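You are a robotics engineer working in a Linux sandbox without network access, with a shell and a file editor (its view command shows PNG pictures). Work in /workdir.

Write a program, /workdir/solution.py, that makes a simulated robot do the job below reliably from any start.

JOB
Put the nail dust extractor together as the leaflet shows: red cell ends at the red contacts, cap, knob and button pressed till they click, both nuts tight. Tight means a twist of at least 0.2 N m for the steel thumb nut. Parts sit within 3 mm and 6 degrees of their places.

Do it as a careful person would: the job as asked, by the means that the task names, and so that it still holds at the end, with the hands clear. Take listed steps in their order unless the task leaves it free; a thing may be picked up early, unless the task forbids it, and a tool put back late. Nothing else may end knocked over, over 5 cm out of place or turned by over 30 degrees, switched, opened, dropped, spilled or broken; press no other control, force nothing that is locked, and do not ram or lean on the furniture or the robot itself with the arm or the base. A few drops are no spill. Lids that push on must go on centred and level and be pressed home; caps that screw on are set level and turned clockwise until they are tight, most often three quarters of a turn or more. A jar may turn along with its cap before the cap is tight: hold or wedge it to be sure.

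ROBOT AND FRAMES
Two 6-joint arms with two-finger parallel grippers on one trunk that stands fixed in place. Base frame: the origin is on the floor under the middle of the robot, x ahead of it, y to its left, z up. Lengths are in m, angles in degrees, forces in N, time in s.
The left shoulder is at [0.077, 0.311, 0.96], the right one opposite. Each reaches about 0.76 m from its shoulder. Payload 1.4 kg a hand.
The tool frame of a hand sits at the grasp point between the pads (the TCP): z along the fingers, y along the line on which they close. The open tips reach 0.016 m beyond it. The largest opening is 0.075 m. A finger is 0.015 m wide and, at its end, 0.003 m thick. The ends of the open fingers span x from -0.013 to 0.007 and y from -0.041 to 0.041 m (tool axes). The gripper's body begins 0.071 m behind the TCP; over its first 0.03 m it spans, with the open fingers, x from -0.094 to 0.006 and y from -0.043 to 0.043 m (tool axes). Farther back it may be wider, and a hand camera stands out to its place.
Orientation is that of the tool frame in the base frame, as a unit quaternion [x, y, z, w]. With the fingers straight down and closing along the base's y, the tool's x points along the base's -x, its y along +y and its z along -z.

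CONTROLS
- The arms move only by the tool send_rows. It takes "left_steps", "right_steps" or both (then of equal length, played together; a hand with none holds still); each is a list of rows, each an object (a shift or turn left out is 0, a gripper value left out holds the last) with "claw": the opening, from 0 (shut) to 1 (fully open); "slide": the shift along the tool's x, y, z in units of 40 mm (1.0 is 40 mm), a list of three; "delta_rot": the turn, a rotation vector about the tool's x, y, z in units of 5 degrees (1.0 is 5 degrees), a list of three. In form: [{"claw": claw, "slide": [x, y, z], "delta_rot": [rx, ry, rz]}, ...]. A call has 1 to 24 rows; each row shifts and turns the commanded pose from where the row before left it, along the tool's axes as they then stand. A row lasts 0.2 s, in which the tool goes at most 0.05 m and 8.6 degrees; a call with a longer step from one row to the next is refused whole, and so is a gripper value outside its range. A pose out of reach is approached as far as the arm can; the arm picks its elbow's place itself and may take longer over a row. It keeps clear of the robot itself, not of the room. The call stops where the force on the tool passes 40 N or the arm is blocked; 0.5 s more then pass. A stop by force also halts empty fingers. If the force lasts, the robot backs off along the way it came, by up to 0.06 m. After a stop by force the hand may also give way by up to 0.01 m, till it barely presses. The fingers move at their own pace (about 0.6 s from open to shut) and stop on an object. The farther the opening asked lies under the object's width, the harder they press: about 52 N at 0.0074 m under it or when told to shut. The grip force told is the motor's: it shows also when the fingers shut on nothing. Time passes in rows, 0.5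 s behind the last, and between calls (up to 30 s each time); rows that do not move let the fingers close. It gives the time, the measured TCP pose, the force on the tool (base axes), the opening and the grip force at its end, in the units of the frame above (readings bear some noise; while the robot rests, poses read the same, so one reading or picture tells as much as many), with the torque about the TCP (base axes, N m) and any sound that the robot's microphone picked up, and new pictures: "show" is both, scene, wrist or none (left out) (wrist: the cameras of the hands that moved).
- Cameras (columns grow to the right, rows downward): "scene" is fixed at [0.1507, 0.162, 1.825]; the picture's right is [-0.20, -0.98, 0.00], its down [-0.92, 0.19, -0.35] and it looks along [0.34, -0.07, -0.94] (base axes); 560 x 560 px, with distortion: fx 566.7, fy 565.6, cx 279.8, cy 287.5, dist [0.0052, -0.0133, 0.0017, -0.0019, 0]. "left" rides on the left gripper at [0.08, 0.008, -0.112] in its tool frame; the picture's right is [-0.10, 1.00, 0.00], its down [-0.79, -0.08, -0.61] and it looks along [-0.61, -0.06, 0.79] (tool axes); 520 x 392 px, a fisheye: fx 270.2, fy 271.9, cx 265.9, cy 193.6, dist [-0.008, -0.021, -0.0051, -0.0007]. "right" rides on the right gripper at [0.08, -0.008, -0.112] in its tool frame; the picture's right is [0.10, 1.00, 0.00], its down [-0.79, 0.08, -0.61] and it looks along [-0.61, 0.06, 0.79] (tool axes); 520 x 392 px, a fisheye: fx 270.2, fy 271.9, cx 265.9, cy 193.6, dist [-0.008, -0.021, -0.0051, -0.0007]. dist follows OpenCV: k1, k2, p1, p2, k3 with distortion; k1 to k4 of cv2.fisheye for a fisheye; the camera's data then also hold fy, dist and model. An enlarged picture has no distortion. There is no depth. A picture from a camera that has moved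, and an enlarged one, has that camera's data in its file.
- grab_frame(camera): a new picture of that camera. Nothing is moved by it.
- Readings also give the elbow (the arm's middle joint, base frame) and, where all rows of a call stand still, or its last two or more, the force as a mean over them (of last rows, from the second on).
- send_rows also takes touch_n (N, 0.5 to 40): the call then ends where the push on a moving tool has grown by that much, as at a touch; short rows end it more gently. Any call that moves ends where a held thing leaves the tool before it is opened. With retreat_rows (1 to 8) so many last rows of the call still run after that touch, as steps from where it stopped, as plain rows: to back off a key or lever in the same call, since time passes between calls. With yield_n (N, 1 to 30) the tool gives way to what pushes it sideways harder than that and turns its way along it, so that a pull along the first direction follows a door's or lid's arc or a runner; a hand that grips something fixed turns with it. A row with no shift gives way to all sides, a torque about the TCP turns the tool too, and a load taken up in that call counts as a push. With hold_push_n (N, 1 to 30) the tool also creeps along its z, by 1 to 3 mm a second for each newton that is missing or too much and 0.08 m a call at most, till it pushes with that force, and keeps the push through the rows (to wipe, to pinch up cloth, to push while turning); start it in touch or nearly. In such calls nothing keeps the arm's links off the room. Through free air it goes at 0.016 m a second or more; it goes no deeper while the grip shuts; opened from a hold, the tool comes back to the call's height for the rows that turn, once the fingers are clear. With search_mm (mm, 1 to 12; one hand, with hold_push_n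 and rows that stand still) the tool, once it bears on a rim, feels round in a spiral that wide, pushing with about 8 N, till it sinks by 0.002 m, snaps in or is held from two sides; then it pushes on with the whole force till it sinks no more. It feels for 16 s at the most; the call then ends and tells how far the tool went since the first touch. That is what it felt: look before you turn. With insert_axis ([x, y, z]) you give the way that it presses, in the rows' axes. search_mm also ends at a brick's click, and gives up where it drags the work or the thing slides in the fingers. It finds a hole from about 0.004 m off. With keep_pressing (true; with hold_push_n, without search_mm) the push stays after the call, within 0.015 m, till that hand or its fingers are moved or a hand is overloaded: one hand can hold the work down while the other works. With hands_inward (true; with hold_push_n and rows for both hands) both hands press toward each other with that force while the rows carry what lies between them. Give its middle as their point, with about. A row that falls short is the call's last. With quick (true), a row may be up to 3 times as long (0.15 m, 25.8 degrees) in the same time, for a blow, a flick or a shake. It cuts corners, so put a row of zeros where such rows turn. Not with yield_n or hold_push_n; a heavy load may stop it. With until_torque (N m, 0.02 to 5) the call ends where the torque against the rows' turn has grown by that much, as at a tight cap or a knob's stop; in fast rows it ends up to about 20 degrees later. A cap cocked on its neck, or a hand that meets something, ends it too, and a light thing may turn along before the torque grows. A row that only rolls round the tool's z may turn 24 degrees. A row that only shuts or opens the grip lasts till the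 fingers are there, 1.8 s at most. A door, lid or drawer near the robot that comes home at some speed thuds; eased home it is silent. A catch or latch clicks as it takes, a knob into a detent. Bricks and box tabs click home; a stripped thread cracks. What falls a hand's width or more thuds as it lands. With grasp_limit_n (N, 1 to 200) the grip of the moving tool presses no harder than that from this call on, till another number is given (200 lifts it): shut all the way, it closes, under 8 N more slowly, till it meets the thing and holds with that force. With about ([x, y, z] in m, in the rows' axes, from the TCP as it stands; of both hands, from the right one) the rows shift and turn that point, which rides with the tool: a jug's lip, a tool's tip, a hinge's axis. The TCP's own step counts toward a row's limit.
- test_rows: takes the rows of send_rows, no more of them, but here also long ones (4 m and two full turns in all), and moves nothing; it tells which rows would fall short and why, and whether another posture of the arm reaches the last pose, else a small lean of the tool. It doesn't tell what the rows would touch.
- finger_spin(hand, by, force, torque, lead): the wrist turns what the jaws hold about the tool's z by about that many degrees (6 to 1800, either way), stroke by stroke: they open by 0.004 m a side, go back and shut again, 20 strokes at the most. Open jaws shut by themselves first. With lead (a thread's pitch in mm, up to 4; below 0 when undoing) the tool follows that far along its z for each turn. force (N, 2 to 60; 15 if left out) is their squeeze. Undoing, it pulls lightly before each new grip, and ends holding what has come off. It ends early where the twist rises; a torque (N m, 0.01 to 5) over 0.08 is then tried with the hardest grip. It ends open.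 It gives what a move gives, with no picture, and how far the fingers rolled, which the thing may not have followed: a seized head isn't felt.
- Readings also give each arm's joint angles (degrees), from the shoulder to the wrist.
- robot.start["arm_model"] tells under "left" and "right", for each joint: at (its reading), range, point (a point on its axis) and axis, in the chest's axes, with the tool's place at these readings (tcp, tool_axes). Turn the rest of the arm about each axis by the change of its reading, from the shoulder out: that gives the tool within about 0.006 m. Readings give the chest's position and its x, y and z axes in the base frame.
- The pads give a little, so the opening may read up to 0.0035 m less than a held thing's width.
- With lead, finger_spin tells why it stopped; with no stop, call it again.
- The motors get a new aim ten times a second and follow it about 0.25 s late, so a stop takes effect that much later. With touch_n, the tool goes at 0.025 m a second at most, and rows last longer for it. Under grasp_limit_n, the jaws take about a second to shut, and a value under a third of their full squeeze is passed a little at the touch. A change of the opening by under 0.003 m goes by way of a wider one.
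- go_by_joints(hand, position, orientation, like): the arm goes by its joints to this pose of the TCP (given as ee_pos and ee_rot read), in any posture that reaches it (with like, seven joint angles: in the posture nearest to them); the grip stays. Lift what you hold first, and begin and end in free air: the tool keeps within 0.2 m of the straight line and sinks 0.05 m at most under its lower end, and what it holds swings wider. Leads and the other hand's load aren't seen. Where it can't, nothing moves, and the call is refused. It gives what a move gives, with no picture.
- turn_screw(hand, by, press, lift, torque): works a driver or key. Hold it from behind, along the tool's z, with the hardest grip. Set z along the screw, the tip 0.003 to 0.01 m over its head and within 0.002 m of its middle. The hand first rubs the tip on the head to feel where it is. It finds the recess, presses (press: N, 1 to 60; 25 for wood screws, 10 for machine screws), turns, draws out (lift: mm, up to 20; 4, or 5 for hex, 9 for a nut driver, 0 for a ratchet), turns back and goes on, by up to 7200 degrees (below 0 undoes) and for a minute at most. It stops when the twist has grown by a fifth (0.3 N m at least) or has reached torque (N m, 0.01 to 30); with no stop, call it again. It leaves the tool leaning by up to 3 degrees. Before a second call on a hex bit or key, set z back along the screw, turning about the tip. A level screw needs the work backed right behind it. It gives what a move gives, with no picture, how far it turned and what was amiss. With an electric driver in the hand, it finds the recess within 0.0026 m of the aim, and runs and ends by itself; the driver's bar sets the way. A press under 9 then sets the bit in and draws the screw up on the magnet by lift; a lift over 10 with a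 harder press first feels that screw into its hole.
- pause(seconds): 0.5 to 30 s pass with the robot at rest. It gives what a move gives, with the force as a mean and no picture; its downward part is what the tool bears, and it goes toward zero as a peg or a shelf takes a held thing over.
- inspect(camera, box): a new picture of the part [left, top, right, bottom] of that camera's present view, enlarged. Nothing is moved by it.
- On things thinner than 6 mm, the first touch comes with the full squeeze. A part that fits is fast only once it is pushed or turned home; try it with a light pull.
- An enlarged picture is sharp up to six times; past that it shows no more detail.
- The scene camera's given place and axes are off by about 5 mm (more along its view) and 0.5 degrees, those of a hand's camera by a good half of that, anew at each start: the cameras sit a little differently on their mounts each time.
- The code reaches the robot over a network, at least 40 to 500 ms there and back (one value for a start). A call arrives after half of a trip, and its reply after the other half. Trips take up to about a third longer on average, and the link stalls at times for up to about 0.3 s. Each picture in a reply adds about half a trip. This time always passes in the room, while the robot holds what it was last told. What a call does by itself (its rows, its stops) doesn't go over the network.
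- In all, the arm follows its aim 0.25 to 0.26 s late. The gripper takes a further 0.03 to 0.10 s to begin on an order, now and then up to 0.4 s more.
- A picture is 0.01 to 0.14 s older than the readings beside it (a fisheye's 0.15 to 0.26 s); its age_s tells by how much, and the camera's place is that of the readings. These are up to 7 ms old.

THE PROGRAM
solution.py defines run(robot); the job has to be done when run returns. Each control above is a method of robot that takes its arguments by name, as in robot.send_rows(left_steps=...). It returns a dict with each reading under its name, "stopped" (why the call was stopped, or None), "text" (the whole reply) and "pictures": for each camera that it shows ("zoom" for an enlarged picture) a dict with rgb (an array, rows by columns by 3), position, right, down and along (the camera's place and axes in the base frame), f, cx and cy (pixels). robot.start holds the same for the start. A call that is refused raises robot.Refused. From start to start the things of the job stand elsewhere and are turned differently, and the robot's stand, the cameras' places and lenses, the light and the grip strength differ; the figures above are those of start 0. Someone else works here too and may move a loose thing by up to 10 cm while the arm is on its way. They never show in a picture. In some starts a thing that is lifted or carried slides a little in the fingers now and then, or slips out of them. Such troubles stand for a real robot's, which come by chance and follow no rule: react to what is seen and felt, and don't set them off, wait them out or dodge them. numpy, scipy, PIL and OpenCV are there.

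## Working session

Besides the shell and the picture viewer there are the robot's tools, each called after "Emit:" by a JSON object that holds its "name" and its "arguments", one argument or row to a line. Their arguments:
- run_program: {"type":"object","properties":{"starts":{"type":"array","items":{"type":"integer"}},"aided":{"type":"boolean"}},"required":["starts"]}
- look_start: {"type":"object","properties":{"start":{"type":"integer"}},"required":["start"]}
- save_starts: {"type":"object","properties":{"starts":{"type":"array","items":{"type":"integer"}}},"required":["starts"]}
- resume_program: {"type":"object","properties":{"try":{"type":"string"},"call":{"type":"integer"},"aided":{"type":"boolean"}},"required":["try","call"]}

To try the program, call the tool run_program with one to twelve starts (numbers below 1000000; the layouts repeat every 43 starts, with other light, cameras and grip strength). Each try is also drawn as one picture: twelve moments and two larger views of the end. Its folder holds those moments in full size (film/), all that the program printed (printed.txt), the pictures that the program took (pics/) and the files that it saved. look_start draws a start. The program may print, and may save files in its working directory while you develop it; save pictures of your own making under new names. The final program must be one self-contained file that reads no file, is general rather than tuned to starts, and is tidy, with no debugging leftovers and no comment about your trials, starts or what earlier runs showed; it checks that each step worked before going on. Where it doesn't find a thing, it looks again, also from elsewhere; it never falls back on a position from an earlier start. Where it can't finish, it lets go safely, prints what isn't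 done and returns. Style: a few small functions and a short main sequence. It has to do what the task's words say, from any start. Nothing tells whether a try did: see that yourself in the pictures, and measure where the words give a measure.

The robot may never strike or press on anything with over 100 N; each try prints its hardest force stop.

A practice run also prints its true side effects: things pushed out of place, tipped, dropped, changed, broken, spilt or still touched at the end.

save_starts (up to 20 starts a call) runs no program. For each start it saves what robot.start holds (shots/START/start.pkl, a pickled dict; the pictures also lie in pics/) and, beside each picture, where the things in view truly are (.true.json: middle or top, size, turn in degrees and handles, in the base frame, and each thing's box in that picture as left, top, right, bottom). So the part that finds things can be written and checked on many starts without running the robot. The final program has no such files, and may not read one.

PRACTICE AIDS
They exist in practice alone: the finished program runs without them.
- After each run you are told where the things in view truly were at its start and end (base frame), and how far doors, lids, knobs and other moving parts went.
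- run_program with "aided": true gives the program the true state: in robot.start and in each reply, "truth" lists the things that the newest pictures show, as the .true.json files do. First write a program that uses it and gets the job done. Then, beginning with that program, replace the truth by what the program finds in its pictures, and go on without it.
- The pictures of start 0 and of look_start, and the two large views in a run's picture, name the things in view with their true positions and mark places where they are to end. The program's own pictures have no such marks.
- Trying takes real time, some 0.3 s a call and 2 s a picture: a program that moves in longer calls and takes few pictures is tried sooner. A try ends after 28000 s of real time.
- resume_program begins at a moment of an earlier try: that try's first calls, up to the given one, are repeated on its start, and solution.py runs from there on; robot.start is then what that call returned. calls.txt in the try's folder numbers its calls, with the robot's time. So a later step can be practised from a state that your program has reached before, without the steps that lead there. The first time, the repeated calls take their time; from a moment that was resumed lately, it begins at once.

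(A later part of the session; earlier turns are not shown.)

Emit:
{"name": "run_program", "arguments": {
  "starts": [0,2,4,5,10,12,16,17],
  "aided": true
}}

```text
start 0: the program ran to its end; ended at 240 s after 107 calls; force stops 0; side effects: none; picture: runs/010_start0/film.png
truly, at the start (base frame, m): extractor housing middle [0.563, 0.02, 0.798], turned -90.0 degrees; fan motor middle [0.507, 0.464, 0.763], turned 16.0 degrees; fan wheel middle [0.481, 0.273, 0.755], turned -85.0 degrees; battery cell middle [0.5, -0.195, 0.753], turned -90.0 degrees; battery cell middle [0.392, -0.144, 0.75], turned -42.0 degrees; wrist rest middle [0.409, -0.317, 0.767], turned 50.0 degrees; filter frame middle [0.626, 0.233, 0.756], turned -90.0 degrees; pleated filter middle [0.651, 0.393, 0.754], turned -178.0 degrees; pleated filter middle [0.668, -0.342, 0.754], turned -66.0 degrees; copper grille middle [0.625, -0.178, 0.758], turned -13.0 degrees; rubber washer middle [0.367, 0.261, 0.744], turned -148.0 degrees; rubber washer middle [0.378, 0.003, 0.744], turned -142.0 degrees; yellow fan cap middle [0.518, 0.188, 0.752], turned 90.0 degrees; speed knob middle [0.451, 0.182, 0.754], turned -73.0 degrees; power button middle [0.394, 0.216, 0.747], turned 108.0 degrees; steel thumb nut middle [0.5, -0.115, 0.752], turned 90.0 degrees
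truly, at the end (base frame, m): extractor housing middle [0.563, 0.02, 0.798], turned -90.0 degrees; fan motor middle [0.507, 0.464, 0.763], turned 16.0 degrees; fan wheel middle [0.481, 0.273, 0.755], turned -85.0 degrees; battery cell middle [0.5, -0.195, 0.753], turned -90.0 degrees; battery cell middle [0.392, -0.144, 0.75], turned -42.0 degrees; wrist rest middle [0.409, -0.317, 0.767], turned 50.0 degrees; filter frame middle [0.626, 0.233, 0.756], turned -90.0 degrees; pleated filter middle [0.651, 0.393, 0.754], turned -178.0 degrees; pleated filter middle [0.668, -0.342, 0.754], turned -66.0 degrees; copper grille middle [0.625, -0.178, 0.758], turned -13.0 degrees; rubber washer middle [0.367, 0.261, 0.744], turned -148.0 degrees; rubber washer middle [0.378, 0.003, 0.744], turned -142.0 degrees; yellow fan cap middle [0.518, 0.188, 0.752], turned 90.0 degrees; speed knob middle [0.451, 0.182, 0.754], turned -73.0 degrees; power button middle [0.394, 0.216, 0.747], turned 108.0 degrees; steel thumb nut middle [0.5, -0.115, 0.752], turned 90.0 degrees

start 2: the program ran to its end; ended at 183 s after 88 calls; force stops 1, the hardest at 40 N; side effects: none; picture: runs/010_start2/film.png
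truly, at the start (base frame, m): extractor housing middle [0.413, 0.07, 0.798], turned -90.0 degrees; fan motor middle [0.239, 0.134, 0.767], turned -63.0 degrees; fan wheel middle [0.347, 0.457, 0.755], turned -84.0 degrees; battery cell middle [0.35, -0.145, 0.753], turned -90.0 degrees; battery cell middle [0.203, -0.153, 0.747], turned -116.0 degrees; wrist rest middle [0.312, -0.28, 0.767], turned 96.0 degrees; filter frame middle [0.476, 0.283, 0.756], turned -90.0 degrees; pleated filter middle [0.539, 0.466, 0.753], turned -55.0 degrees; pleated filter middle [0.458, -0.367, 0.751], turned -142.0 degrees; copper grille middle [0.476, -0.143, 0.758], turned -90.0 degrees; rubber washer middle [0.324, 0.365, 0.75], turned 10.0 degrees; rubber washer middle [0.296, -0.1, 0.75], turned -171.0 degrees; yellow fan cap middle [0.385, 0.188, 0.752], turned -1.0 degrees; speed knob middle [0.368, 0.284, 0.754], turned 1.0 degrees; power button middle [0.269, 0.271, 0.753], turned -143.0 degrees; steel thumb nut middle [0.357, -0.056, 0.752], turned 41.0 degrees
truly, at the end (base frame, m): extractor housing middle [0.413, 0.07, 0.798], turned -90.0 degrees; fan motor middle [0.239, 0.134, 0.767], turned -63.0 degrees; fan wheel middle [0.347, 0.457, 0.755], turned -84.0 degrees; battery cell middle [0.35, -0.145, 0.753], turned -90.0 degrees; battery cell middle [0.203, -0.153, 0.747], turned -116.0 degrees; wrist rest middle [0.312, -0.28, 0.767], turned 96.0 degrees; filter frame middle [0.476, 0.283, 0.756], turned -90.0 degrees; pleated filter middle [0.539, 0.466, 0.753], turned -55.0 degrees; pleated filter middle [0.458, -0.367, 0.751], turned -142.0 degrees; copper grille middle [0.476, -0.143, 0.758], turned -90.0 degrees; rubber washer middle [0.324, 0.365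, 0.75], turned 10.0 degrees; rubber washer middle [0.296, -0.1, 0.75], turned -171.0 degrees; yellow fan cap middle [0.385, 0.188, 0.752], turned -1.0 degrees; speed knob middle [0.368, 0.284, 0.754], turned 1.0 degrees; power button middle [0.269, 0.271, 0.753], turned -143.0 degrees; steel thumb nut middle [0.357, -0.056, 0.752], turned 41.0 degrees
EXC

start 4: the program ran to its end; ended at 233 s after 107 calls; force stops 0; side effects: none; picture: runs/010_start4/film.png
truly, at the start (base frame, m): extractor housing middle [0.413, -0.08, 0.798], turned -90.0 degrees; fan motor middle [0.239, 0.03, 0.767], turned -139.0 degrees; fan wheel middle [0.292, 0.293, 0.755], turned -47.0 degrees; battery cell middle [0.335, -0.264, 0.753], turned -156.0 degrees; battery cell middle [0.228, -0.298, 0.747], turned -107.0 degrees; wrist rest middle [0.318, -0.41, 0.767], turned -90.0 degrees; filter frame middle [0.476, 0.133, 0.756], turned -90.0 degrees; pleated filter middle [0.454, 0.402, 0.748], turned 67.0 degrees; pleated filter middle [0.423, -0.492, 0.751], turned -87.0 degrees; copper grille middle [0.476, -0.293, 0.758], turned -90.0 degrees; rubber washer middle [0.217, 0.159, 0.744], turned 179.0 degrees; rubber washer middle [0.365, 0.144, 0.75], turned -53.0 degrees; yellow fan cap middle [0.368, 0.088, 0.752], turned 90.0 degrees; speed knob middle [0.321, 0.121, 0.754], turned 30.0 degrees; power button middle [0.271, 0.176, 0.753], turned -77.0 degrees; steel thumb nut middle [0.373, -0.213, 0.752], turned -125.0 degrees
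truly, at the end (base frame, m): extractor housing middle [0.413, -0.08, 0.798], turned -90.0 degrees; fan motor middle [0.239, 0.03, 0.767], turned -139.0 degrees; fan wheel middle [0.292, 0.293, 0.755], turned -47.0 degrees; battery cell middle [0.335, -0.264, 0.753], turned -156.0 degrees; battery cell middle [0.228, -0.298, 0.747], turned -107.0 degrees; wrist rest middle [0.318, -0.41, 0.767], turned -90.0 degrees; filter frame middle [0.476, 0.133, 0.756], turned -90.0 degrees; pleated filter middle [0.454, 0.402, 0.748], turned 67.0 degrees; pleated filter middle [0.423, -0.492, 0.751], turned -87.0 degrees; copper grille middle [0.476, -0.293, 0.758], turned -90.0 degrees; rubber washer middle [0.217, 0.159, 0.744], turned 179.0 degrees; rubber washer middle [0.365, 0.144, 0.75], turned -53.0 degrees; yellow fan cap middle [0.368, 0.088, 0.752], turned 90.0 degrees; speed knob middle [0.321, 0.121, 0.754], turned 30.0 degrees; power button middle [0.271, 0.176, 0.753], turned -77.0 degrees; steel thumb nut middle [0.373, -0.213, 0.752], turned -125.0 degrees

start 5: the program ran to its end; ended at 241 s after 113 calls; force stops 0; side effects: none; picture: runs/010_start5/film.png
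truly, at the start (base frame, m): extractor housing middle [0.513, 0.02, 0.798], turned -90.0 degrees; fan motor middle [0.319, 0.26, 0.763], turned 95.0 degrees; fan wheel middle [0.457, 0.415, 0.754], turned 21.0 degrees; battery cell middle [0.45, -0.195, 0.753], turned -90.0 degrees; battery cell middle [0.381, -0.247, 0.753], turned -56.0 degrees; wrist rest middle [0.353, -0.355, 0.766], turned 42.0 degrees; filter frame middle [0.576, 0.233, 0.756], turned -90.0 degrees; pleated filter middle [0.608, 0.441, 0.752], turned -54.0 degrees; pleated filter middle [0.535, -0.358, 0.754], turned -40.0 degrees; copper grille middle [0.582, -0.164, 0.758], turned 8.0 degrees; rubber washer middle [0.327, -0.099, 0.744], turned -164.0 degrees; rubber washer middle [0.662, 0.095, 0.748], turned 26.0 degrees; yellow fan cap middle [0.45, 0.128, 0.752], turned -97.0 degrees; speed knob middle [0.384, 0.134, 0.754], turned 156.0 degrees; power button middle [0.336, 0.146, 0.747], turned -155.0 degrees; steel thumb nut middle [0.435, -0.105, 0.752], turned 150.0 degrees
truly, at the end (base frame, m): extractor housing middle [0.513, 0.02, 0.798], turned -90.0 degrees; fan motor middle [0.319, 0.26, 0.763], turned 95.0 degrees; fan wheel middle [0.457, 0.415, 0.754], turned 21.0 degrees; battery cell middle [0.45, -0.195, 0.753], turned -90.0 degrees; battery cell middle [0.381, -0.247, 0.753], turned -56.0 degrees; wrist rest middle [0.353, -0.355, 0.766], turned 42.0 degrees; filter frame middle [0.576, 0.233, 0.756], turned -90.0 degrees; pleated filter middle [0.608, 0.441, 0.752], turned -54.0 degrees; pleated filter middle [0.535, -0.358, 0.754], turned -40.0 degrees; copper grille middle [0.582, -0.164, 0.758], turned 8.0 degrees; rubber washer middle [0.327, -0.099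, 0.744], turned -164.0 degrees; rubber washer middle [0.662, 0.095, 0.748], turned 26.0 degrees; yellow fan cap middle [0.45, 0.128, 0.752], turned -97.0 degrees; speed knob middle [0.384, 0.134, 0.754], turned 156.0 degrees; power button middle [0.336, 0.146, 0.747], turned -155.0 degrees; steel thumb nut middle [0.435, -0.105, 0.752], turned 150.0 degrees

start 10: the program ran to its end; ended at 227 s after 102 calls; force stops 0; side effects: none; picture: runs/010_start10/film.png
truly, at the start (base frame, m): extractor housing middle [0.363, 0.02, 0.798], turned -90.0 degrees; fan motor middle [0.357, 0.362, 0.769], turned 24.0 degrees; fan wheel middle [0.202, 0.306, 0.754], turned 100.0 degrees; battery cell middle [0.306, -0.264, 0.753], turned -118.0 degrees; battery cell middle [0.264, -0.2, 0.753], turned -86.0 degrees; wrist rest middle [0.218, -0.35, 0.765], turned -57.0 degrees; filter frame middle [0.426, 0.233, 0.756], turned -90.0 degrees; pleated filter middle [0.457, 0.451, 0.752], turned 35.0 degrees; pleated filter middle [0.372, -0.33, 0.754], turned -91.0 degrees; copper grille middle [0.426, -0.193, 0.758], turned -90.0 degrees; rubber washer middle [0.25, 0.496, 0.744], turned -75.0 degrees; rubber washer middle [0.352, 0.496, 0.744], turned -109.0 degrees; yellow fan cap middle [0.329, 0.227, 0.752], turned 11.0 degrees; speed knob middle [0.282, 0.142, 0.754], turned -14.0 degrees; power button middle [0.184, 0.118, 0.747], turned 177.0 degrees; steel thumb nut middle [0.321, -0.148, 0.752], turned 152.0 degrees
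truly, at the end (base frame, m): extractor housing middle [0.363, 0.02, 0.798], turned -90.0 degrees; fan motor middle [0.357, 0.362, 0.769], turned 24.0 degrees; fan wheel middle [0.202, 0.306, 0.754], turned 100.0 degrees; battery cell middle [0.306, -0.264, 0.753], turned -118.0 degrees; battery cell middle [0.264, -0.2, 0.753], turned -86.0 degrees; wrist rest middle [0.218, -0.35, 0.765], turned -57.0 degrees; filter frame middle [0.426, 0.233, 0.756], turned -90.0 degrees; pleated filter middle [0.457, 0.451, 0.752], turned 35.0 degrees; pleated filter middle [0.372, -0.33, 0.754], turned -91.0 degrees; copper grille middle [0.426, -0.193, 0.758], turned -90.0 degrees; rubber washer middle [0.25, 0.496, 0.744], turned -75.0 degrees; rubber washer middle [0.352, 0.496, 0.744], turned -109.0 degrees; yellow fan cap middle [0.329, 0.227, 0.752], turned 11.0 degrees; speed knob middle [0.282, 0.142, 0.754], turned -14.0 degrees; power button middle [0.184, 0.118, 0.747], turned 177.0 degrees; steel thumb nut middle [0.321, -0.148, 0.752], turned 152.0 degrees

start 12: the program ran to its end; ended at 164 s after 77 calls; force stops 1, the hardest at 40 N; side effects: none; picture: runs/010_start12/film.png
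truly, at the start (base frame, m): extractor housing middle [0.563, 0.12, 0.798], turned -90.0 degrees; fan motor middle [0.539, 0.578, 0.763], turned 78.0 degrees; fan wheel middle [0.449, 0.439, 0.755], turned -43.0 degrees; battery cell middle [0.5, -0.095, 0.753], turned -90.0 degrees; battery cell middle [0.432, -0.144, 0.753], turned -98.0 degrees; wrist rest middle [0.482, -0.243, 0.767], turned -6.0 degrees; filter frame middle [0.626, 0.333, 0.756], turned -90.0 degrees; pleated filter middle [0.69, 0.542, 0.751], turned -120.0 degrees; pleated filter middle [0.639, -0.268, 0.754], turned 108.0 degrees; copper grille middle [0.621, -0.072, 0.758], turned -168.0 degrees; rubber washer middle [0.385, 0.282, 0.744], turned -161.0 degrees; rubber washer middle [0.44, 0.323, 0.75], turned -173.0 degrees; yellow fan cap middle [0.518, 0.288, 0.752], turned 90.0 degrees; speed knob middle [0.494, 0.24, 0.754], turned -114.0 degrees; power button middle [0.38, 0.076, 0.747], turned -45.0 degrees; steel thumb nut middle [0.484, -0.031, 0.752], turned 166.0 degrees
truly, at the end (base frame, m): extractor housing middle [0.563, 0.12, 0.798], turned -90.0 degrees; fan motor middle [0.539, 0.578, 0.763], turned 78.0 degrees; fan wheel middle [0.449, 0.439, 0.755], turned -43.0 degrees; battery cell middle [0.5, -0.095, 0.753], turned -90.0 degrees; battery cell middle [0.432, -0.144, 0.753], turned -98.0 degrees; wrist rest middle [0.482, -0.243, 0.767], turned -6.0 degrees; filter frame middle [0.626, 0.333, 0.756], turned -90.0 degrees; pleated filter middle [0.69, 0.542, 0.751], turned -120.0 degrees; pleated filter middle [0.639, -0.268, 0.754], turned 108.0 degrees; copper grille middle [0.621, -0.072, 0.758], turned -168.0 degrees; rubber washer middle [0.385, 0.282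, 0.744], turned -161.0 degrees; rubber washer middle [0.44, 0.323, 0.75], turned -173.0 degrees; yellow fan cap middle [0.518, 0.288, 0.752], turned 90.0 degrees; speed knob middle [0.494, 0.24, 0.754], turned -114.0 degrees; power button middle [0.38, 0.076, 0.747], turned -45.0 degrees; steel thumb nut middle [0.484, -0.031, 0.752], turned 166.0 degrees
EXC

start 16: the program ran to its end; ended at 235 s after 102 calls; force stops 0; side effects: none; picture: runs/010_start16/film.png
truly, at the start (base frame, m): extractor housing middle [0.413, -0.03, 0.798], turned -90.0 degrees; fan motor middle [0.386, 0.406, 0.763], turned -175.0 degrees; fan wheel middle [0.274, 0.326, 0.755], turned 58.0 degrees; battery cell middle [0.35, -0.245, 0.753], turned -90.0 degrees; battery cell middle [0.239, -0.275, 0.75], turned -29.0 degrees; wrist rest middle [0.289, -0.414, 0.765], turned 165.0 degrees; filter frame middle [0.476, 0.183, 0.756], turned -90.0 degrees; pleated filter middle [0.478, 0.418, 0.751], turned -152.0 degrees; pleated filter middle [0.456, -0.406, 0.754], turned -87.0 degrees; copper grille middle [0.458, -0.218, 0.758], turned -84.0 degrees; rubber washer middle [0.248, -0.003, 0.747], turned -137.0 degrees; rubber washer middle [0.282, 0.142, 0.75], turned 173.0 degrees; yellow fan cap middle [0.43, 0.077, 0.752], turned 90.0 degrees; speed knob middle [0.366, 0.192, 0.754], turned -32.0 degrees; power button middle [0.25, 0.185, 0.75], turned 105.0 degrees; steel thumb nut middle [0.35, -0.165, 0.752], turned 90.0 degrees
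truly, at the end (base frame, m): extractor housing middle [0.413, -0.03, 0.798], turned -90.0 degrees; fan motor middle [0.386, 0.406, 0.763], turned -175.0 degrees; fan wheel middle [0.274, 0.326, 0.755], turned 58.0 degrees; battery cell middle [0.35, -0.245, 0.753], turned -90.0 degrees; battery cell middle [0.239, -0.275, 0.75], turned -29.0 degrees; wrist rest middle [0.289, -0.414, 0.765], turned 165.0 degrees; filter frame middle [0.476, 0.183, 0.756], turned -90.0 degrees; pleated filter middle [0.478, 0.418, 0.751], turned -152.0 degrees; pleated filter middle [0.456, -0.406, 0.754], turned -87.0 degrees; copper grille middle [0.458, -0.218, 0.758], turned -84.0 degrees; rubber washer middle [0.248, -0.003, 0.747], turned -137.0 degrees; rubber washer middle [0.282, 0.142, 0.75], turned 173.0 degrees; yellow fan cap middle [0.43, 0.077, 0.752], turned 90.0 degrees; speed knob middle [0.366, 0.192, 0.754], turned -32.0 degrees; power button middle [0.25, 0.185, 0.75], turned 105.0 degrees; steel thumb nut middle [0.35, -0.165, 0.752], turned 90.0 degrees

start 17: the program ran to its end; ended at 226 s after 101 calls; force stops 0; side effects: none; picture: runs/010_start17/film.png
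truly, at the start (base frame, m): extractor housing middle [0.525, 0.026, 0.798], turned 85.0 degrees; fan motor middle [0.418, 0.245, 0.769], turned -90.0 degrees; fan wheel middle [0.413, 0.424, 0.751], turned 166.0 degrees; battery cell middle [0.461, -0.199, 0.753], turned 138.0 degrees; battery cell middle [0.361, -0.181, 0.753], turned -152.0 degrees; wrist rest middle [0.555, -0.327, 0.767], turned 1.0 degrees; filter frame middle [0.576, 0.233, 0.756], turned -90.0 degrees; pleated filter middle [0.556, 0.395, 0.754], turned -108.0 degrees; pleated filter middle [0.675, -0.359, 0.753], turned -145.0 degrees; copper grille middle [0.576, -0.193, 0.758], turned -90.0 degrees; rubber washer middle [0.32, 0.29, 0.744], turned 171.0 degrees; rubber washer middle [0.359, 0.326, 0.75], turned -91.0 degrees; yellow fan cap middle [0.457, 0.182, 0.752], turned 94.0 degrees; speed knob middle [0.423, 0.188, 0.754], turned 90.0 degrees; power button middle [0.365, 0.081, 0.753], turned 38.0 degrees; steel thumb nut middle [0.45, -0.115, 0.752], turned 90.0 degrees
truly, at the end (base frame, m): extractor housing middle [0.525, 0.026, 0.798], turned 85.0 degrees; fan motor middle [0.418, 0.245, 0.769], turned -90.0 degrees; fan wheel middle [0.413, 0.424, 0.751], turned 166.0 degrees; battery cell middle [0.461, -0.199, 0.753], turned 138.0 degrees; battery cell middle [0.361, -0.181, 0.753], turned -152.0 degrees; wrist rest middle [0.555, -0.327, 0.767], turned 1.0 degrees; filter frame middle [0.576, 0.233, 0.756], turned -90.0 degrees; pleated filter middle [0.556, 0.395, 0.754], turned -108.0 degrees; pleated filter middle [0.675, -0.359, 0.753], turned -145.0 degrees; copper grille middle [0.576, -0.193, 0.758], turned -90.0 degrees; rubber washer middle [0.32,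 0.29, 0.744], turned 171.0 degrees; rubber washer middle [0.359, 0.326, 0.75], turned -91.0 degrees; yellow fan cap middle [0.457, 0.182, 0.752], turned 94.0 degrees; speed knob middle [0.423, 0.188, 0.754], turned 90.0 degrees; power button middle [0.365, 0.081, 0.753], turned 38.0 degrees; steel thumb nut middle [0.45, -0.115, 0.752], turned 90.0 degrees
```

```bash
cd /workdir; wc -l src/*.py; cat src/a_geometry.py src/ab_dbg.py
```

```text
  140 src/a_geometry.py
   16 src/ab_dbg.py
  235 src/b_vision.py
   47 src/c_models.py
  204 src/d_arm.py
  111 src/e_bench.py
   20 src/z_main.py
  773 total
"""Assembles the nail dust extractor.

Shape models are fitted to the edges in the hand cameras' pictures. The housing doubles as the
target on which the arms are calibrated. Poses are 4 x 4 matrices in m; models are written in mm.
"""
from dataclasses import dataclass, field
from functools import cached_property, lru_cache
from itertools import product

import cv2
import numpy as np
from numpy.linalg import inv, norm
from scipy.spatial.transform import Rotation

MM, DEG = 0.001, np.pi / 180


class Trouble(Exception):
    """A step has not worked."""


# ---------------------------------------------------------------- geometry

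def rot(x=0.0, y=0.0, z=0.0):
    return cv2.Rodrigues(np.array([x, y, z], float))[0]


def rotvec(R):
    return Rotation.from_matrix(R).as_rotvec()


def frame(place=(0, 0, 0), R=None):
    T = np.eye(4)
    T[:3, 3] = place
    if R is not None:
        T[:3, :3] = R
    return T


def spot(x=0, y=0, z=0, yaw=0):
    """A level pose, in mm and degrees."""
    return frame(np.array([x, y, z]) * MM, rot(z=yaw * DEG))


def apply(T, points):
    return points @ T[:3, :3].T + T[:3, 3]


def unit(v):
    return v / (norm(v, axis=-1, keepdims=True) + 1e-12)


def moved(T, step):
    return frame(T[:3, 3] + step[:3], rot(*step[3:]) @ T[:3, :3])


def raised(T, height):
    return frame((0, 0, height)) @ T


def offset(T, origin):
    """The shift and turn that take the origin to T."""
    return np.r_[T[:3, 3] - origin[:3, 3], rotvec(T[:3, :3] @ origin[:3, :3].T)]


def yaw_of(T):
    return np.arctan2(T[1, 0] - T[0, 1], T[0, 0] + T[1, 1])


def tilt_of(T):
    return np.arccos(np.clip(T[2, 2], -1, 1))


def spread(shift, turn):
    """The covariance of a pose, from standard deviations in mm and degrees."""
    return np.diag(np.r_[np.broadcast_to(shift, 3) * MM, np.broadcast_to(turn, 3) * DEG] ** 2)


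# ---------------------------------------------------------------- kinematics

DOWN = np.diag([-1.0, 1.0, -1.0])
SIGN = {"left": 1, "right": -1}
BASE = {side: np.array([0.06, 0.3 * sign, 0.96]) for side, sign in SIGN.items()}
UPPER, FORE, BEND = 0.264, np.hypot(0.245, 0.06), np.arctan2(0.06, 0.245)
WRIST = np.array([0.044, 0, 0.1663])
LOW = np.array([-140, -80, 16, -86, -80, -116]) * DEG
HIGH = np.array([140, 112, 170, 86, 80, 116]) * DEG


def pitches(q):
    """How far the upper arm, the forearm and the wrist lean from the vertical."""
    return np.array([q[1], q[1] + q[2] - BEND, q[1] + q[2] + q[3]])


def forward(side, q):
    """The tool's pose; q holds yaw, shoulder, elbow, wrist, lean and roll."""
    turn, pitch, links = rot(z=q[0]), pitches(q), np.array([UPPER, FORE, 0.074])
    R = turn @ rot(y=pitch[2] - np.pi) @ rot(x=q[4]) @ rot(z=q[5]) @ DOWN
    return frame(BASE[side] + turn @ [0.02 + links @ np.sin(pitch), 0, links @ np.cos(pitch)] + R @ WRIST, R)


def inverse(side, T):
    w = T[:3, 3] - T[:3, :3] @ WRIST - BASE[side]
    yaw = np.arctan2(w[1], w[0])
    M = rot(z=-yaw) @ T[:3, :3] @ DOWN
    pitch, lean, roll = np.arctan2(M[0, 2], M[2, 2]), -np.arcsin(M[1, 2]), np.arctan2(M[1, 0], M[1, 1])
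    r, h = np.hypot(w[0], w[1]) - 0.02 + 0.074 * np.sin(pitch), w[2] + 0.074 * np.cos(pitch)
    e = np.arccos(np.clip((r * r + h * h - UPPER ** 2 - FORE ** 2) / (2 * UPPER * FORE), -1, 1))
    a = np.arctan2(r, h) - np.arctan2(FORE * np.sin(e), UPPER + FORE * np.cos(e))
    return np.array([yaw, a, e + BEND, pitch + np.pi - a - e - BEND, lean, roll])


def derivative(pose_at, x):
    """How a pose shifts and turns with each of its parameters."""
    T = pose_at(x)
    return np.array([offset(pose_at(x + 1e-5 * e), T) / 1e-5 for e in np.eye(len(x))]).T


def leeway(q):
    """The angle by which the joints keep inside their ranges."""
    return min((q - LOW).min(), (HIGH - q).min())


def hand_pose(place, yaw=0.0, tilt=0.0):
    """Fingers down, turned by yaw and then tilted away from their camera, in degrees."""
    return frame(place, rot(z=yaw * DEG) @ rot(y=-tilt * DEG) @ DOWN)


def read_pose(reading, side):
    return frame(reading[side + "_ee_pos"], Rotation.from_quat(reading[side + "_ee_rot"]).as_matrix())


def read_joints(reading, side):
    """The joint angles that agree best with both the angles and the pose that were read."""
    j, sign = np.array(reading[side + "_joint angles"]) * DEG, SIGN[side]
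    q = np.array([-sign * j[0], j[1], j[3], j[4], sign * (j[5] - np.pi / 2), sign * j[6]])
    J = derivative(lambda x: forward(side, x), q)
    weighted = J.T @ inv(spread(0.1, 0.05))
    return q + np.linalg.solve(weighted @ J + np.eye(6) / (0.04 * DEG) ** 2,
                               weighted @ offset(read_pose(reading, side), forward(side, q)))
import sys, time, pickle, os
np.set_printoptions(precision=2, suppress=True, linewidth=200)
U = np.array([1e3] * 3 + [1 / DEG] * 3)
LOG = {}
def note(*a):
    if LOG.get("robot") is None: return
    if "f" not in LOG: LOG["f"] = open("log.txt", "w", buffering=1)
    print("%d|%.0f" % (LOG["robot"]._n - 1, time.process_time()), *[("%.2f" % x if isinstance(x, (float, np.floating)) else x) for x in a], file=LOG["f"])
def keep(tag, view, items=(), **more):
    if LOG.get("robot") is None: return
    os.makedirs("views", exist_ok=True); LOG["n"] = LOG.get("n", 0) + 1
    name = "views/%03d_%s" % (LOG["n"], tag.replace(" ", "_"))
    cv2.imwrite(name + ".png", view.rgb[:, :, ::-1])
    ident = lambda s: getattr(s, "tag", None)
    pickle.dump(dict(f=view.f, c=view.centre, pose=view.pose, blockers=[(ident(s), T) for s, T in view.blockers], items=[(ident(s), T) for s, T in items], **more), open(name + ".pkl", "wb"))
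    note("  kept", name)
```

```bash
cd /workdir; cat src/b_vision.py src/c_models.py
```

```text
# ---------------------------------------------------------------- shapes

def box(x, y, z0, z1, at=(0, 0), top=None):
    """A block with half sides x, y (top: those of its upper face)."""
    signs = np.array([[1, 1], [-1, 1], [-1, -1], [1, -1]])
    return np.array([np.c_[signs * half + at, [z] * 4] for half, z in (((x, y), z0), (top or (x, y), z1))]) * MM


def drum(r, z0, z1, at=(0, 0), top=None, n=24):
    """A cylinder or a cone."""
    a = np.arange(n) * 2 * np.pi / n
    ring = np.c_[np.cos(a), np.sin(a)] * 2 / (1 + np.cos(np.pi / n))
    return np.array([np.c_[ring * s + at, [z] * n] for s, z in ((r, z0), (top or r, z1))]) * MM


def rim(x, y, inner_x, inner_y, z0, z1, at=(0, 0)):
    """Four walls round a rectangular opening."""
    return [wall for s in (1, -1) for wall in (
        box(x, (y - inner_y) / 2, z0, z1, (at[0], at[1] + s * (y + inner_y) / 2)),
        box((x - inner_x) / 2, y, z0, z1, (at[0] + s * (x + inner_x) / 2, at[1])))]


def hole(r, z, at=(0, 0)):
    """The outline of a hole in a top face."""
    return drum(r, z, z + 0.02, at, n=16)


class Shape:
    """Convex solids, each between two rings of corners, with points sampled along their edges."""

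    def __init__(self, solids, spacing=2 * MM):
        self.first, ends, faces, planes = [], [], [], []
        for low, high in solids:
            middle, nxt = (low + high).mean(0) / 2, np.roll(np.arange(len(low)), -1)
            anchors = np.vstack([low, low[0], high[0]])
            caps = [np.cross(ring[1] - ring[0], ring[2] - ring[1]) for ring in (low, high)]
            normals = unit(np.vstack([np.cross(high[nxt] - low, high - low[nxt]), *caps]) / MM ** 2)
            normals *= np.sign(np.sum(normals * (anchors - middle), 1))[:, None]
            sides, flat = normals[:-2], np.ones_like(low)
            self.first.append(sum(map(len, planes)))
            planes.append(np.c_[normals, np.sum(normals * anchors, 1)])
            ends += [np.stack(e, 1) for e in ((low, low[nxt]), (high, high[nxt]), (low[nxt], high[nxt]))]
            faces += [np.stack(f, 1) for f in ((sides, flat * normals[-2]), (sides, flat * normals[-1]), (sides, sides[nxt]))]
        self.planes, ends, faces = np.vstack(planes).astype(np.float32), np.vstack(ends), np.vstack(faces)
        run = ends[:, 1] - ends[:, 0]
        length = norm(run, axis=1)
        count = np.where(length > 0.3 * MM, np.maximum(1, np.round(length / spacing)), 0).astype(int)
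        edge = np.repeat(np.arange(len(run)), count)
        share = np.concatenate([(np.arange(n) + 0.5) / n for n in count if n])
        self.points, self.ways, self.faces = ends[edge, 0] + run[edge] * share[:, None], unit(run[edge]), faces[edge]
        self.sharp = np.sum(self.faces[:, 0] * self.faces[:, 1], 1) < 0.8
        self.radius, self.height = norm(self.points[:, :2], axis=1).max(), self.points[:, 2].max()

    def heights(self, points):
        return points.astype(np.float32) @ self.planes[:, :3].T - self.planes[:, 3]

    def gap(self, points):
        """About how near the points come to the shape; below 0 where one is inside."""
        return np.maximum.reduceat(self.heights(points), self.first, axis=1).min()

    def hides(self, eye, points, grow=-0.1 * MM):
        """Which of the points lie behind a solid, seen from the eye."""
        rate = (eye - points).astype(np.float32) @ self.planes[:, :3].T + 1e-12
        t = (grow - self.heights(points)) / rate
        enter = np.maximum.reduceat(np.where(rate < 0, t, 0), self.first, axis=1)
        leave = np.minimum.reduceat(np.where(rate > 0, t, 1), self.first, axis=1)
        return np.any(np.maximum(enter, 0) < np.minimum(leave, 1), axis=1)

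    def outline(self, eye):
        """Indices of the edge points that face the eye."""
        front = np.einsum("nkj,nj->nk", self.faces, unit(eye - self.points)) > 0
        return np.flatnonzero((front[:, 0] != front[:, 1]) | (front.all(1) & self.sharp))


class Wire:
    """Lines that are in sight from wherever they are seen."""

    def __init__(self, lines):
        pieces = [pair for line in lines for pair in zip(line, line[1:])]
        self.points = np.vstack([np.linspace(a, b, 14)[1:-1] for a, b in pieces])
        self.ways = np.repeat([unit(b - a) for a, b in pieces], 12, axis=0)

    def hides(self, eye, points):
        return np.zeros(len(points), bool)

    def outline(self, eye):
        return np.arange(len(self.points))


# ---------------------------------------------------------------- pictures

def camera_pose(picture):
    u, _, v = np.linalg.svd(np.array([picture["right"], picture["down"], picture["along"]]).T)
    return frame(picture["position"], u @ v)


def sample(image, uv):
    return cv2.remap(image, uv.astype(np.float32), None, cv2.INTER_LINEAR, borderMode=cv2.BORDER_REPLICATE)


class View:
    """A picture without distortion, its camera's pose, and the (shape, pose) pairs in its way."""

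    def __init__(self, picture, pose, blockers=()):
        self.rgb, self.f, self.centre = picture["rgb"], picture["f"], np.array([picture["cx"], picture["cy"]])
        self.pose, self.eye, self.blockers = pose, pose[:3, 3], list(blockers)

    @cached_property
    def tone(self):
        return cv2.GaussianBlur(np.log(self.rgb.astype(np.float32) + 25), (0, 0), 1.0)

    def project(self, points):
        c = apply(inv(self.pose), points)
        return c[..., :2] / np.maximum(c[..., 2:], 1e-3) * self.f + self.centre

    def covers(self, points):
        uv = self.project(points)
        return np.all((uv > 3) & (uv < np.array(self.rgb.shape[1::-1]) - 4), -1)

    def blocked(self, points):
        hidden = np.zeros(len(points), bool)
        for shape, T in self.blockers:
            hidden |= shape.hides(apply(inv(T), self.eye), apply(inv(T), points), 0.7 * MM)
        return hidden

    def edges(self, shape, T, most=1000):
        """The shape's visible edge points, and the ways that the edges run there."""
        eye = apply(inv(T), self.eye)
        i = shape.outline(eye)
        i = i[self.covers(apply(T, shape.points[i]))]
        i = i[::len(i) // most + 1]
        i = i[~shape.hides(eye, shape.points[i])]
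        i = i[~self.blocked(apply(T, shape.points[i]))]
        return apply(T, shape.points[i]), shape.ways[i] @ T[:3, :3].T

    def peaks(self, uv, normal, span):
        """Offsets and strengths of the picture's edges along each normal."""
        s = np.arange(-span - 2, span + 3, dtype=np.float32)
        line, along = uv[:, None] + s[:, None] * normal[:, None], normal[:, None, ::-1] * [2, -2]
        a, b, c = (sample(self.tone, line + k * along) for k in (-1, 0, 1))
        mean = (a + b + c) / 3
        slope, across = norm(mean[:, 2:] - mean[:, :-2], axis=2) / 2, norm(a - c, axis=2)[:, 2:-2] / 4
        left, mid, right = slope[:, :-2], slope[:, 1:-1], slope[:, 2:]
        clean = np.maximum(mid - 1.5 * across - 0.006, 0) * ((mid > left) & (mid >= right))
        shift = np.clip(0.5 * (right - left) / (2 * mid - left - right + 1e-9), -0.5, 0.5)
        return s[2:-2] + shift, clean / (clean + 0.03)

    def compare(self, shape, T, span):
        """For each visible edge point: its pixels per shift and turn, and the edges found near it."""
        points, ways = self.edges(shape, T)
        if len(points) < 12:
            return None
        uv, c = self.project(points), apply(inv(self.pose), points)
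        normal = unit(self.project(points + MM * ways) - uv)[:, ::-1] * [1, -1]
        rate = np.c_[normal, -np.sum(normal * c[:, :2], 1) / c[:, 2]] * (self.f / c[:, 2:]) @ self.pose[:3, :3].T
        return np.c_[rate, np.cross(points - T[:3, 3], rate)], *self.peaks(uv, normal, span)


@dataclass
class Fit:
    pose: np.ndarray
    support: float  # the share of the outline that the picture bears out
    cov: np.ndarray


def fit(shape, start, views, cov, widths=(8, 4, 2, 1.2), prior=None):
    """Refines a pose till the shape's edges lie on the pictures', in ever narrower bands of pixels."""
    T, prior, firm = start, start if prior is None else prior, inv(cov)
    for width in widths:
        found = [c for c in (view.compare(shape, T, int(2.5 * width + 3)) for view in views) if c]
        if not found:
            return Fit(start, 0.0, cov)
        J, places, strengths = map(np.concatenate, zip(*found))
        step = np.zeros(6)
        for _ in range(6):
            votes = strengths * np.exp(-0.5 * ((places - (J @ step)[:, None]) / width) ** 2)
            total = votes.sum(1) + 1e-9
            trust = total / (total + 0.25)
            weight = trust / (width ** 2 * max(2, len(J) / 120))
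            info = (J.T * weight) @ J + firm
            step = np.linalg.solve(info, J.T @ (weight * (votes * places).sum(1) / total) - firm @ offset(T, prior))
        T = moved(T, step)
    return Fit(T, trust.mean(), inv(info))


class Chart:
    """A picture laid out on a plane, as edge vectors of twice their normal's angle."""

    def __init__(self, view, plane, radius, cell):
        self.view, self.plane, self.cell, self.half = view, plane, cell, int(radius / cell)
        s = np.arange(-self.half, self.half + 1) * cell
        points = apply(plane, np.stack([*np.meshgrid(s, s), np.zeros((len(s), len(s)))], -1))
        blur = max(0.5, 0.5 * cell * view.f / norm(plane[:3, 3] - view.eye))
        tone = np.log(sample(cv2.GaussianBlur(view.rgb.astype(np.float32), (0, 0), blur), view.project(points)) + 25)
        gx, gy = (cv2.Sobel(tone, -1, *k, scale=1 / 8) for k in ((1, 0), (0, 1)))
        edges = np.dstack([np.sum(gx * gx - gy * gy, 2), np.sum(2 * gx * gy, 2)])
        edges *= view.covers(points)[..., None] / (norm(edges, axis=2, keepdims=True) + 0.05 ** 2)
        self.edges = cv2.GaussianBlur(edges, (0, 0), 0.8)

    def flatten(self, points):
        eye, points = apply(inv(self.plane), self.view.eye), apply(inv(self.plane), points)
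        return (eye + (points - eye) * eye[2] / (eye[2] - points[:, 2:]))[:, :2] / self.cell

    def matches(self, points, ways, most=1):
        """The best (score, shift) pairs for an outline that may slide over the plane."""
        flat = self.flatten(points)
        x, y = unit(self.flatten(points + MM * ways) - flat).T
        half = int(np.abs(flat).max(initial=0)) + 1
        if len(points) < 12 or half >= self.half:
            return []
        stencil = np.zeros((2 * half + 1, 2 * half + 1, 2), np.float32)
        np.add.at(stencil, tuple(np.round(flat).astype(int).T[::-1] + half), np.c_[y * y - x * x, -2 * x * y] / len(flat))
        scores, found = cv2.matchTemplate(self.edges, stencil, cv2.TM_CCORR), []
        for _ in range(most):
            _, score, _, at = cv2.minMaxLoc(scores)
            found.append((score, self.plane[:3, :2] @ (np.array(at) + half - self.half) * self.cell))
            cv2.circle(scores, at, half // 2, -1.0, -1)
        return found


def search(shape, poses, chart):
    """The (score, pose) pairs of the poses slid to where they match the chart best, the best first."""
    found = [(score, frame(shift) @ T) for T in poses for score, shift in chart.matches(*chart.view.edges(shape, T))]
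    return sorted(found, key=lambda pair: -pair[0])


def refit(shape, guess, view, centre, size, reach, cov, rolls=(0,)):
    """Fits a pose after finding where within reach, across the line of sight, the shape shows."""
    axis = unit(view.eye - centre)
    across = unit(np.cross(view.pose[:3, 1], axis))
    plane = frame(centre, np.array([across, np.cross(axis, across), axis]).T)
    poses = [plane @ spot(yaw=roll) @ inv(plane) @ guess for roll in rolls]
    found = search(shape, poses, Chart(view, plane, size + reach, size / 70))
    fits = [fit(shape, T, [view], cov, prior=guess) for _, T in found[:2]]
    return max(fits, key=lambda f: f.support, default=Fit(guess, 0.0, cov))
# ---------------------------------------------------------------- the things of the job

MAT_TOP, MAT_THICKNESS = 0.746, 6 * MM
STUDS = [(45, 74), (45, -74)]


def housing_solids():
    """The origin is under its middle; x points to the fan box, y to the side marked ON."""
    solids = [box(45, 84, 0, 25.3, (-70, 0)), box(69.7, 83.7, 0, 6, (45, 0)), box(24, 44, 25.3, 30, (-78, 0)),
              *rim(70, 84, 66.1, 80.1, 0, 57.8, (45, 0)), *rim(23.5, 23.5, 19.5, 19.5, 6, 12, (45, 0))]
    for s in (1, -1):
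        stud = (45, 74 * s)
        solids += [drum(7, 6, 57.8, stud, n=16), drum(2.95, 57.8, 103, stud, n=16), drum(2.95, 103, 104, stud, 2, 16),
                   drum(2.8, 25.3, 35, (-78, 69 * s), n=16), box(4, 3.5, 30, 38, (-78, 16.5 * s))]
        solids += [box(6, 2.7, 30, 41, (x, 28.3 * s)) for x in (-89.5, -66.5)]
        solids += [box(2, 2.08, 13.8, 43.8, (x + 10 * k, 82.05 * s)) for x in (-8, 68) for k in range(4)]
    return solids


def fan_solids():
    blade = np.array([[[x, c - w, z - d], [x, c + w, z + d], [x, c + w, z + d - t], [x, c - w, z - d - t]]
                      for x, w, z, d, t, c in ((10, 5.25, 6.5, 4.4, 2, 0.9), (49.3, 13.9, 7, 4.2, 1, 0))]) * MM
    return [drum(13, 0, 18), hole(2.8, 18)] + [blade @ rot(z=k * 2 * np.pi / 7).T for k in range(7)]


def cell_solids():
    """It lies along x, red end forward."""
    return [s[..., [2, 0, 1]] + [0, 0, 7 * MM] for s in (drum(7, -24.3, 11.3), drum(7, 11.3, 23.7))]


@lru_cache(64)
def gripper_shape(opening):
    """The hand in its tool frame, at an opening in whole mm."""
    solids = [box(50, 43, -110, -64, (-44, 0)), drum(32, -250, -110, (-44, 0), n=8)]
    for s in (1, -1):
        rings = [np.array([[x, y, z], [6, y, z], [6, y + t, z], [x, y + t, z]]) * [1, s, 1] * MM for y in [opening / 2]
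                 for x, t, z in ((-8, 3, 16), (-26, 8.4, -11.5), (-58, 21, -45), (-94, 21, -64))]
        solids += [np.array(pair) for pair in zip(rings, rings[1:])]
    sh = Shape(solids, 5 * MM); sh.tag = ('gripper', opening); return sh  # dbg
    return Shape(solids, 5 * MM)


HOUSING = Shape(housing_solids())
CAMERA = Shape([box(14, 22, -128, -98, (82, 0)), box(40, 14, -126, -104, (40, 0))], 10 * MM)
FINGER = np.array([[-30.7, 0, -20], [-8.7, 0, 13], [6, 0, 16], [6, 2.9, 16], [6, 8.3, -11.5], [6, 13.4, -25]])
OPEN_FINGERS = Wire([(FINGER + [0, 37.5, 0]) * [1, s, 1] * MM for s in (1, -1)])
HOUSING.tag, OPEN_FINGERS.tag = 'housing', 'fingers'  # dbg
```

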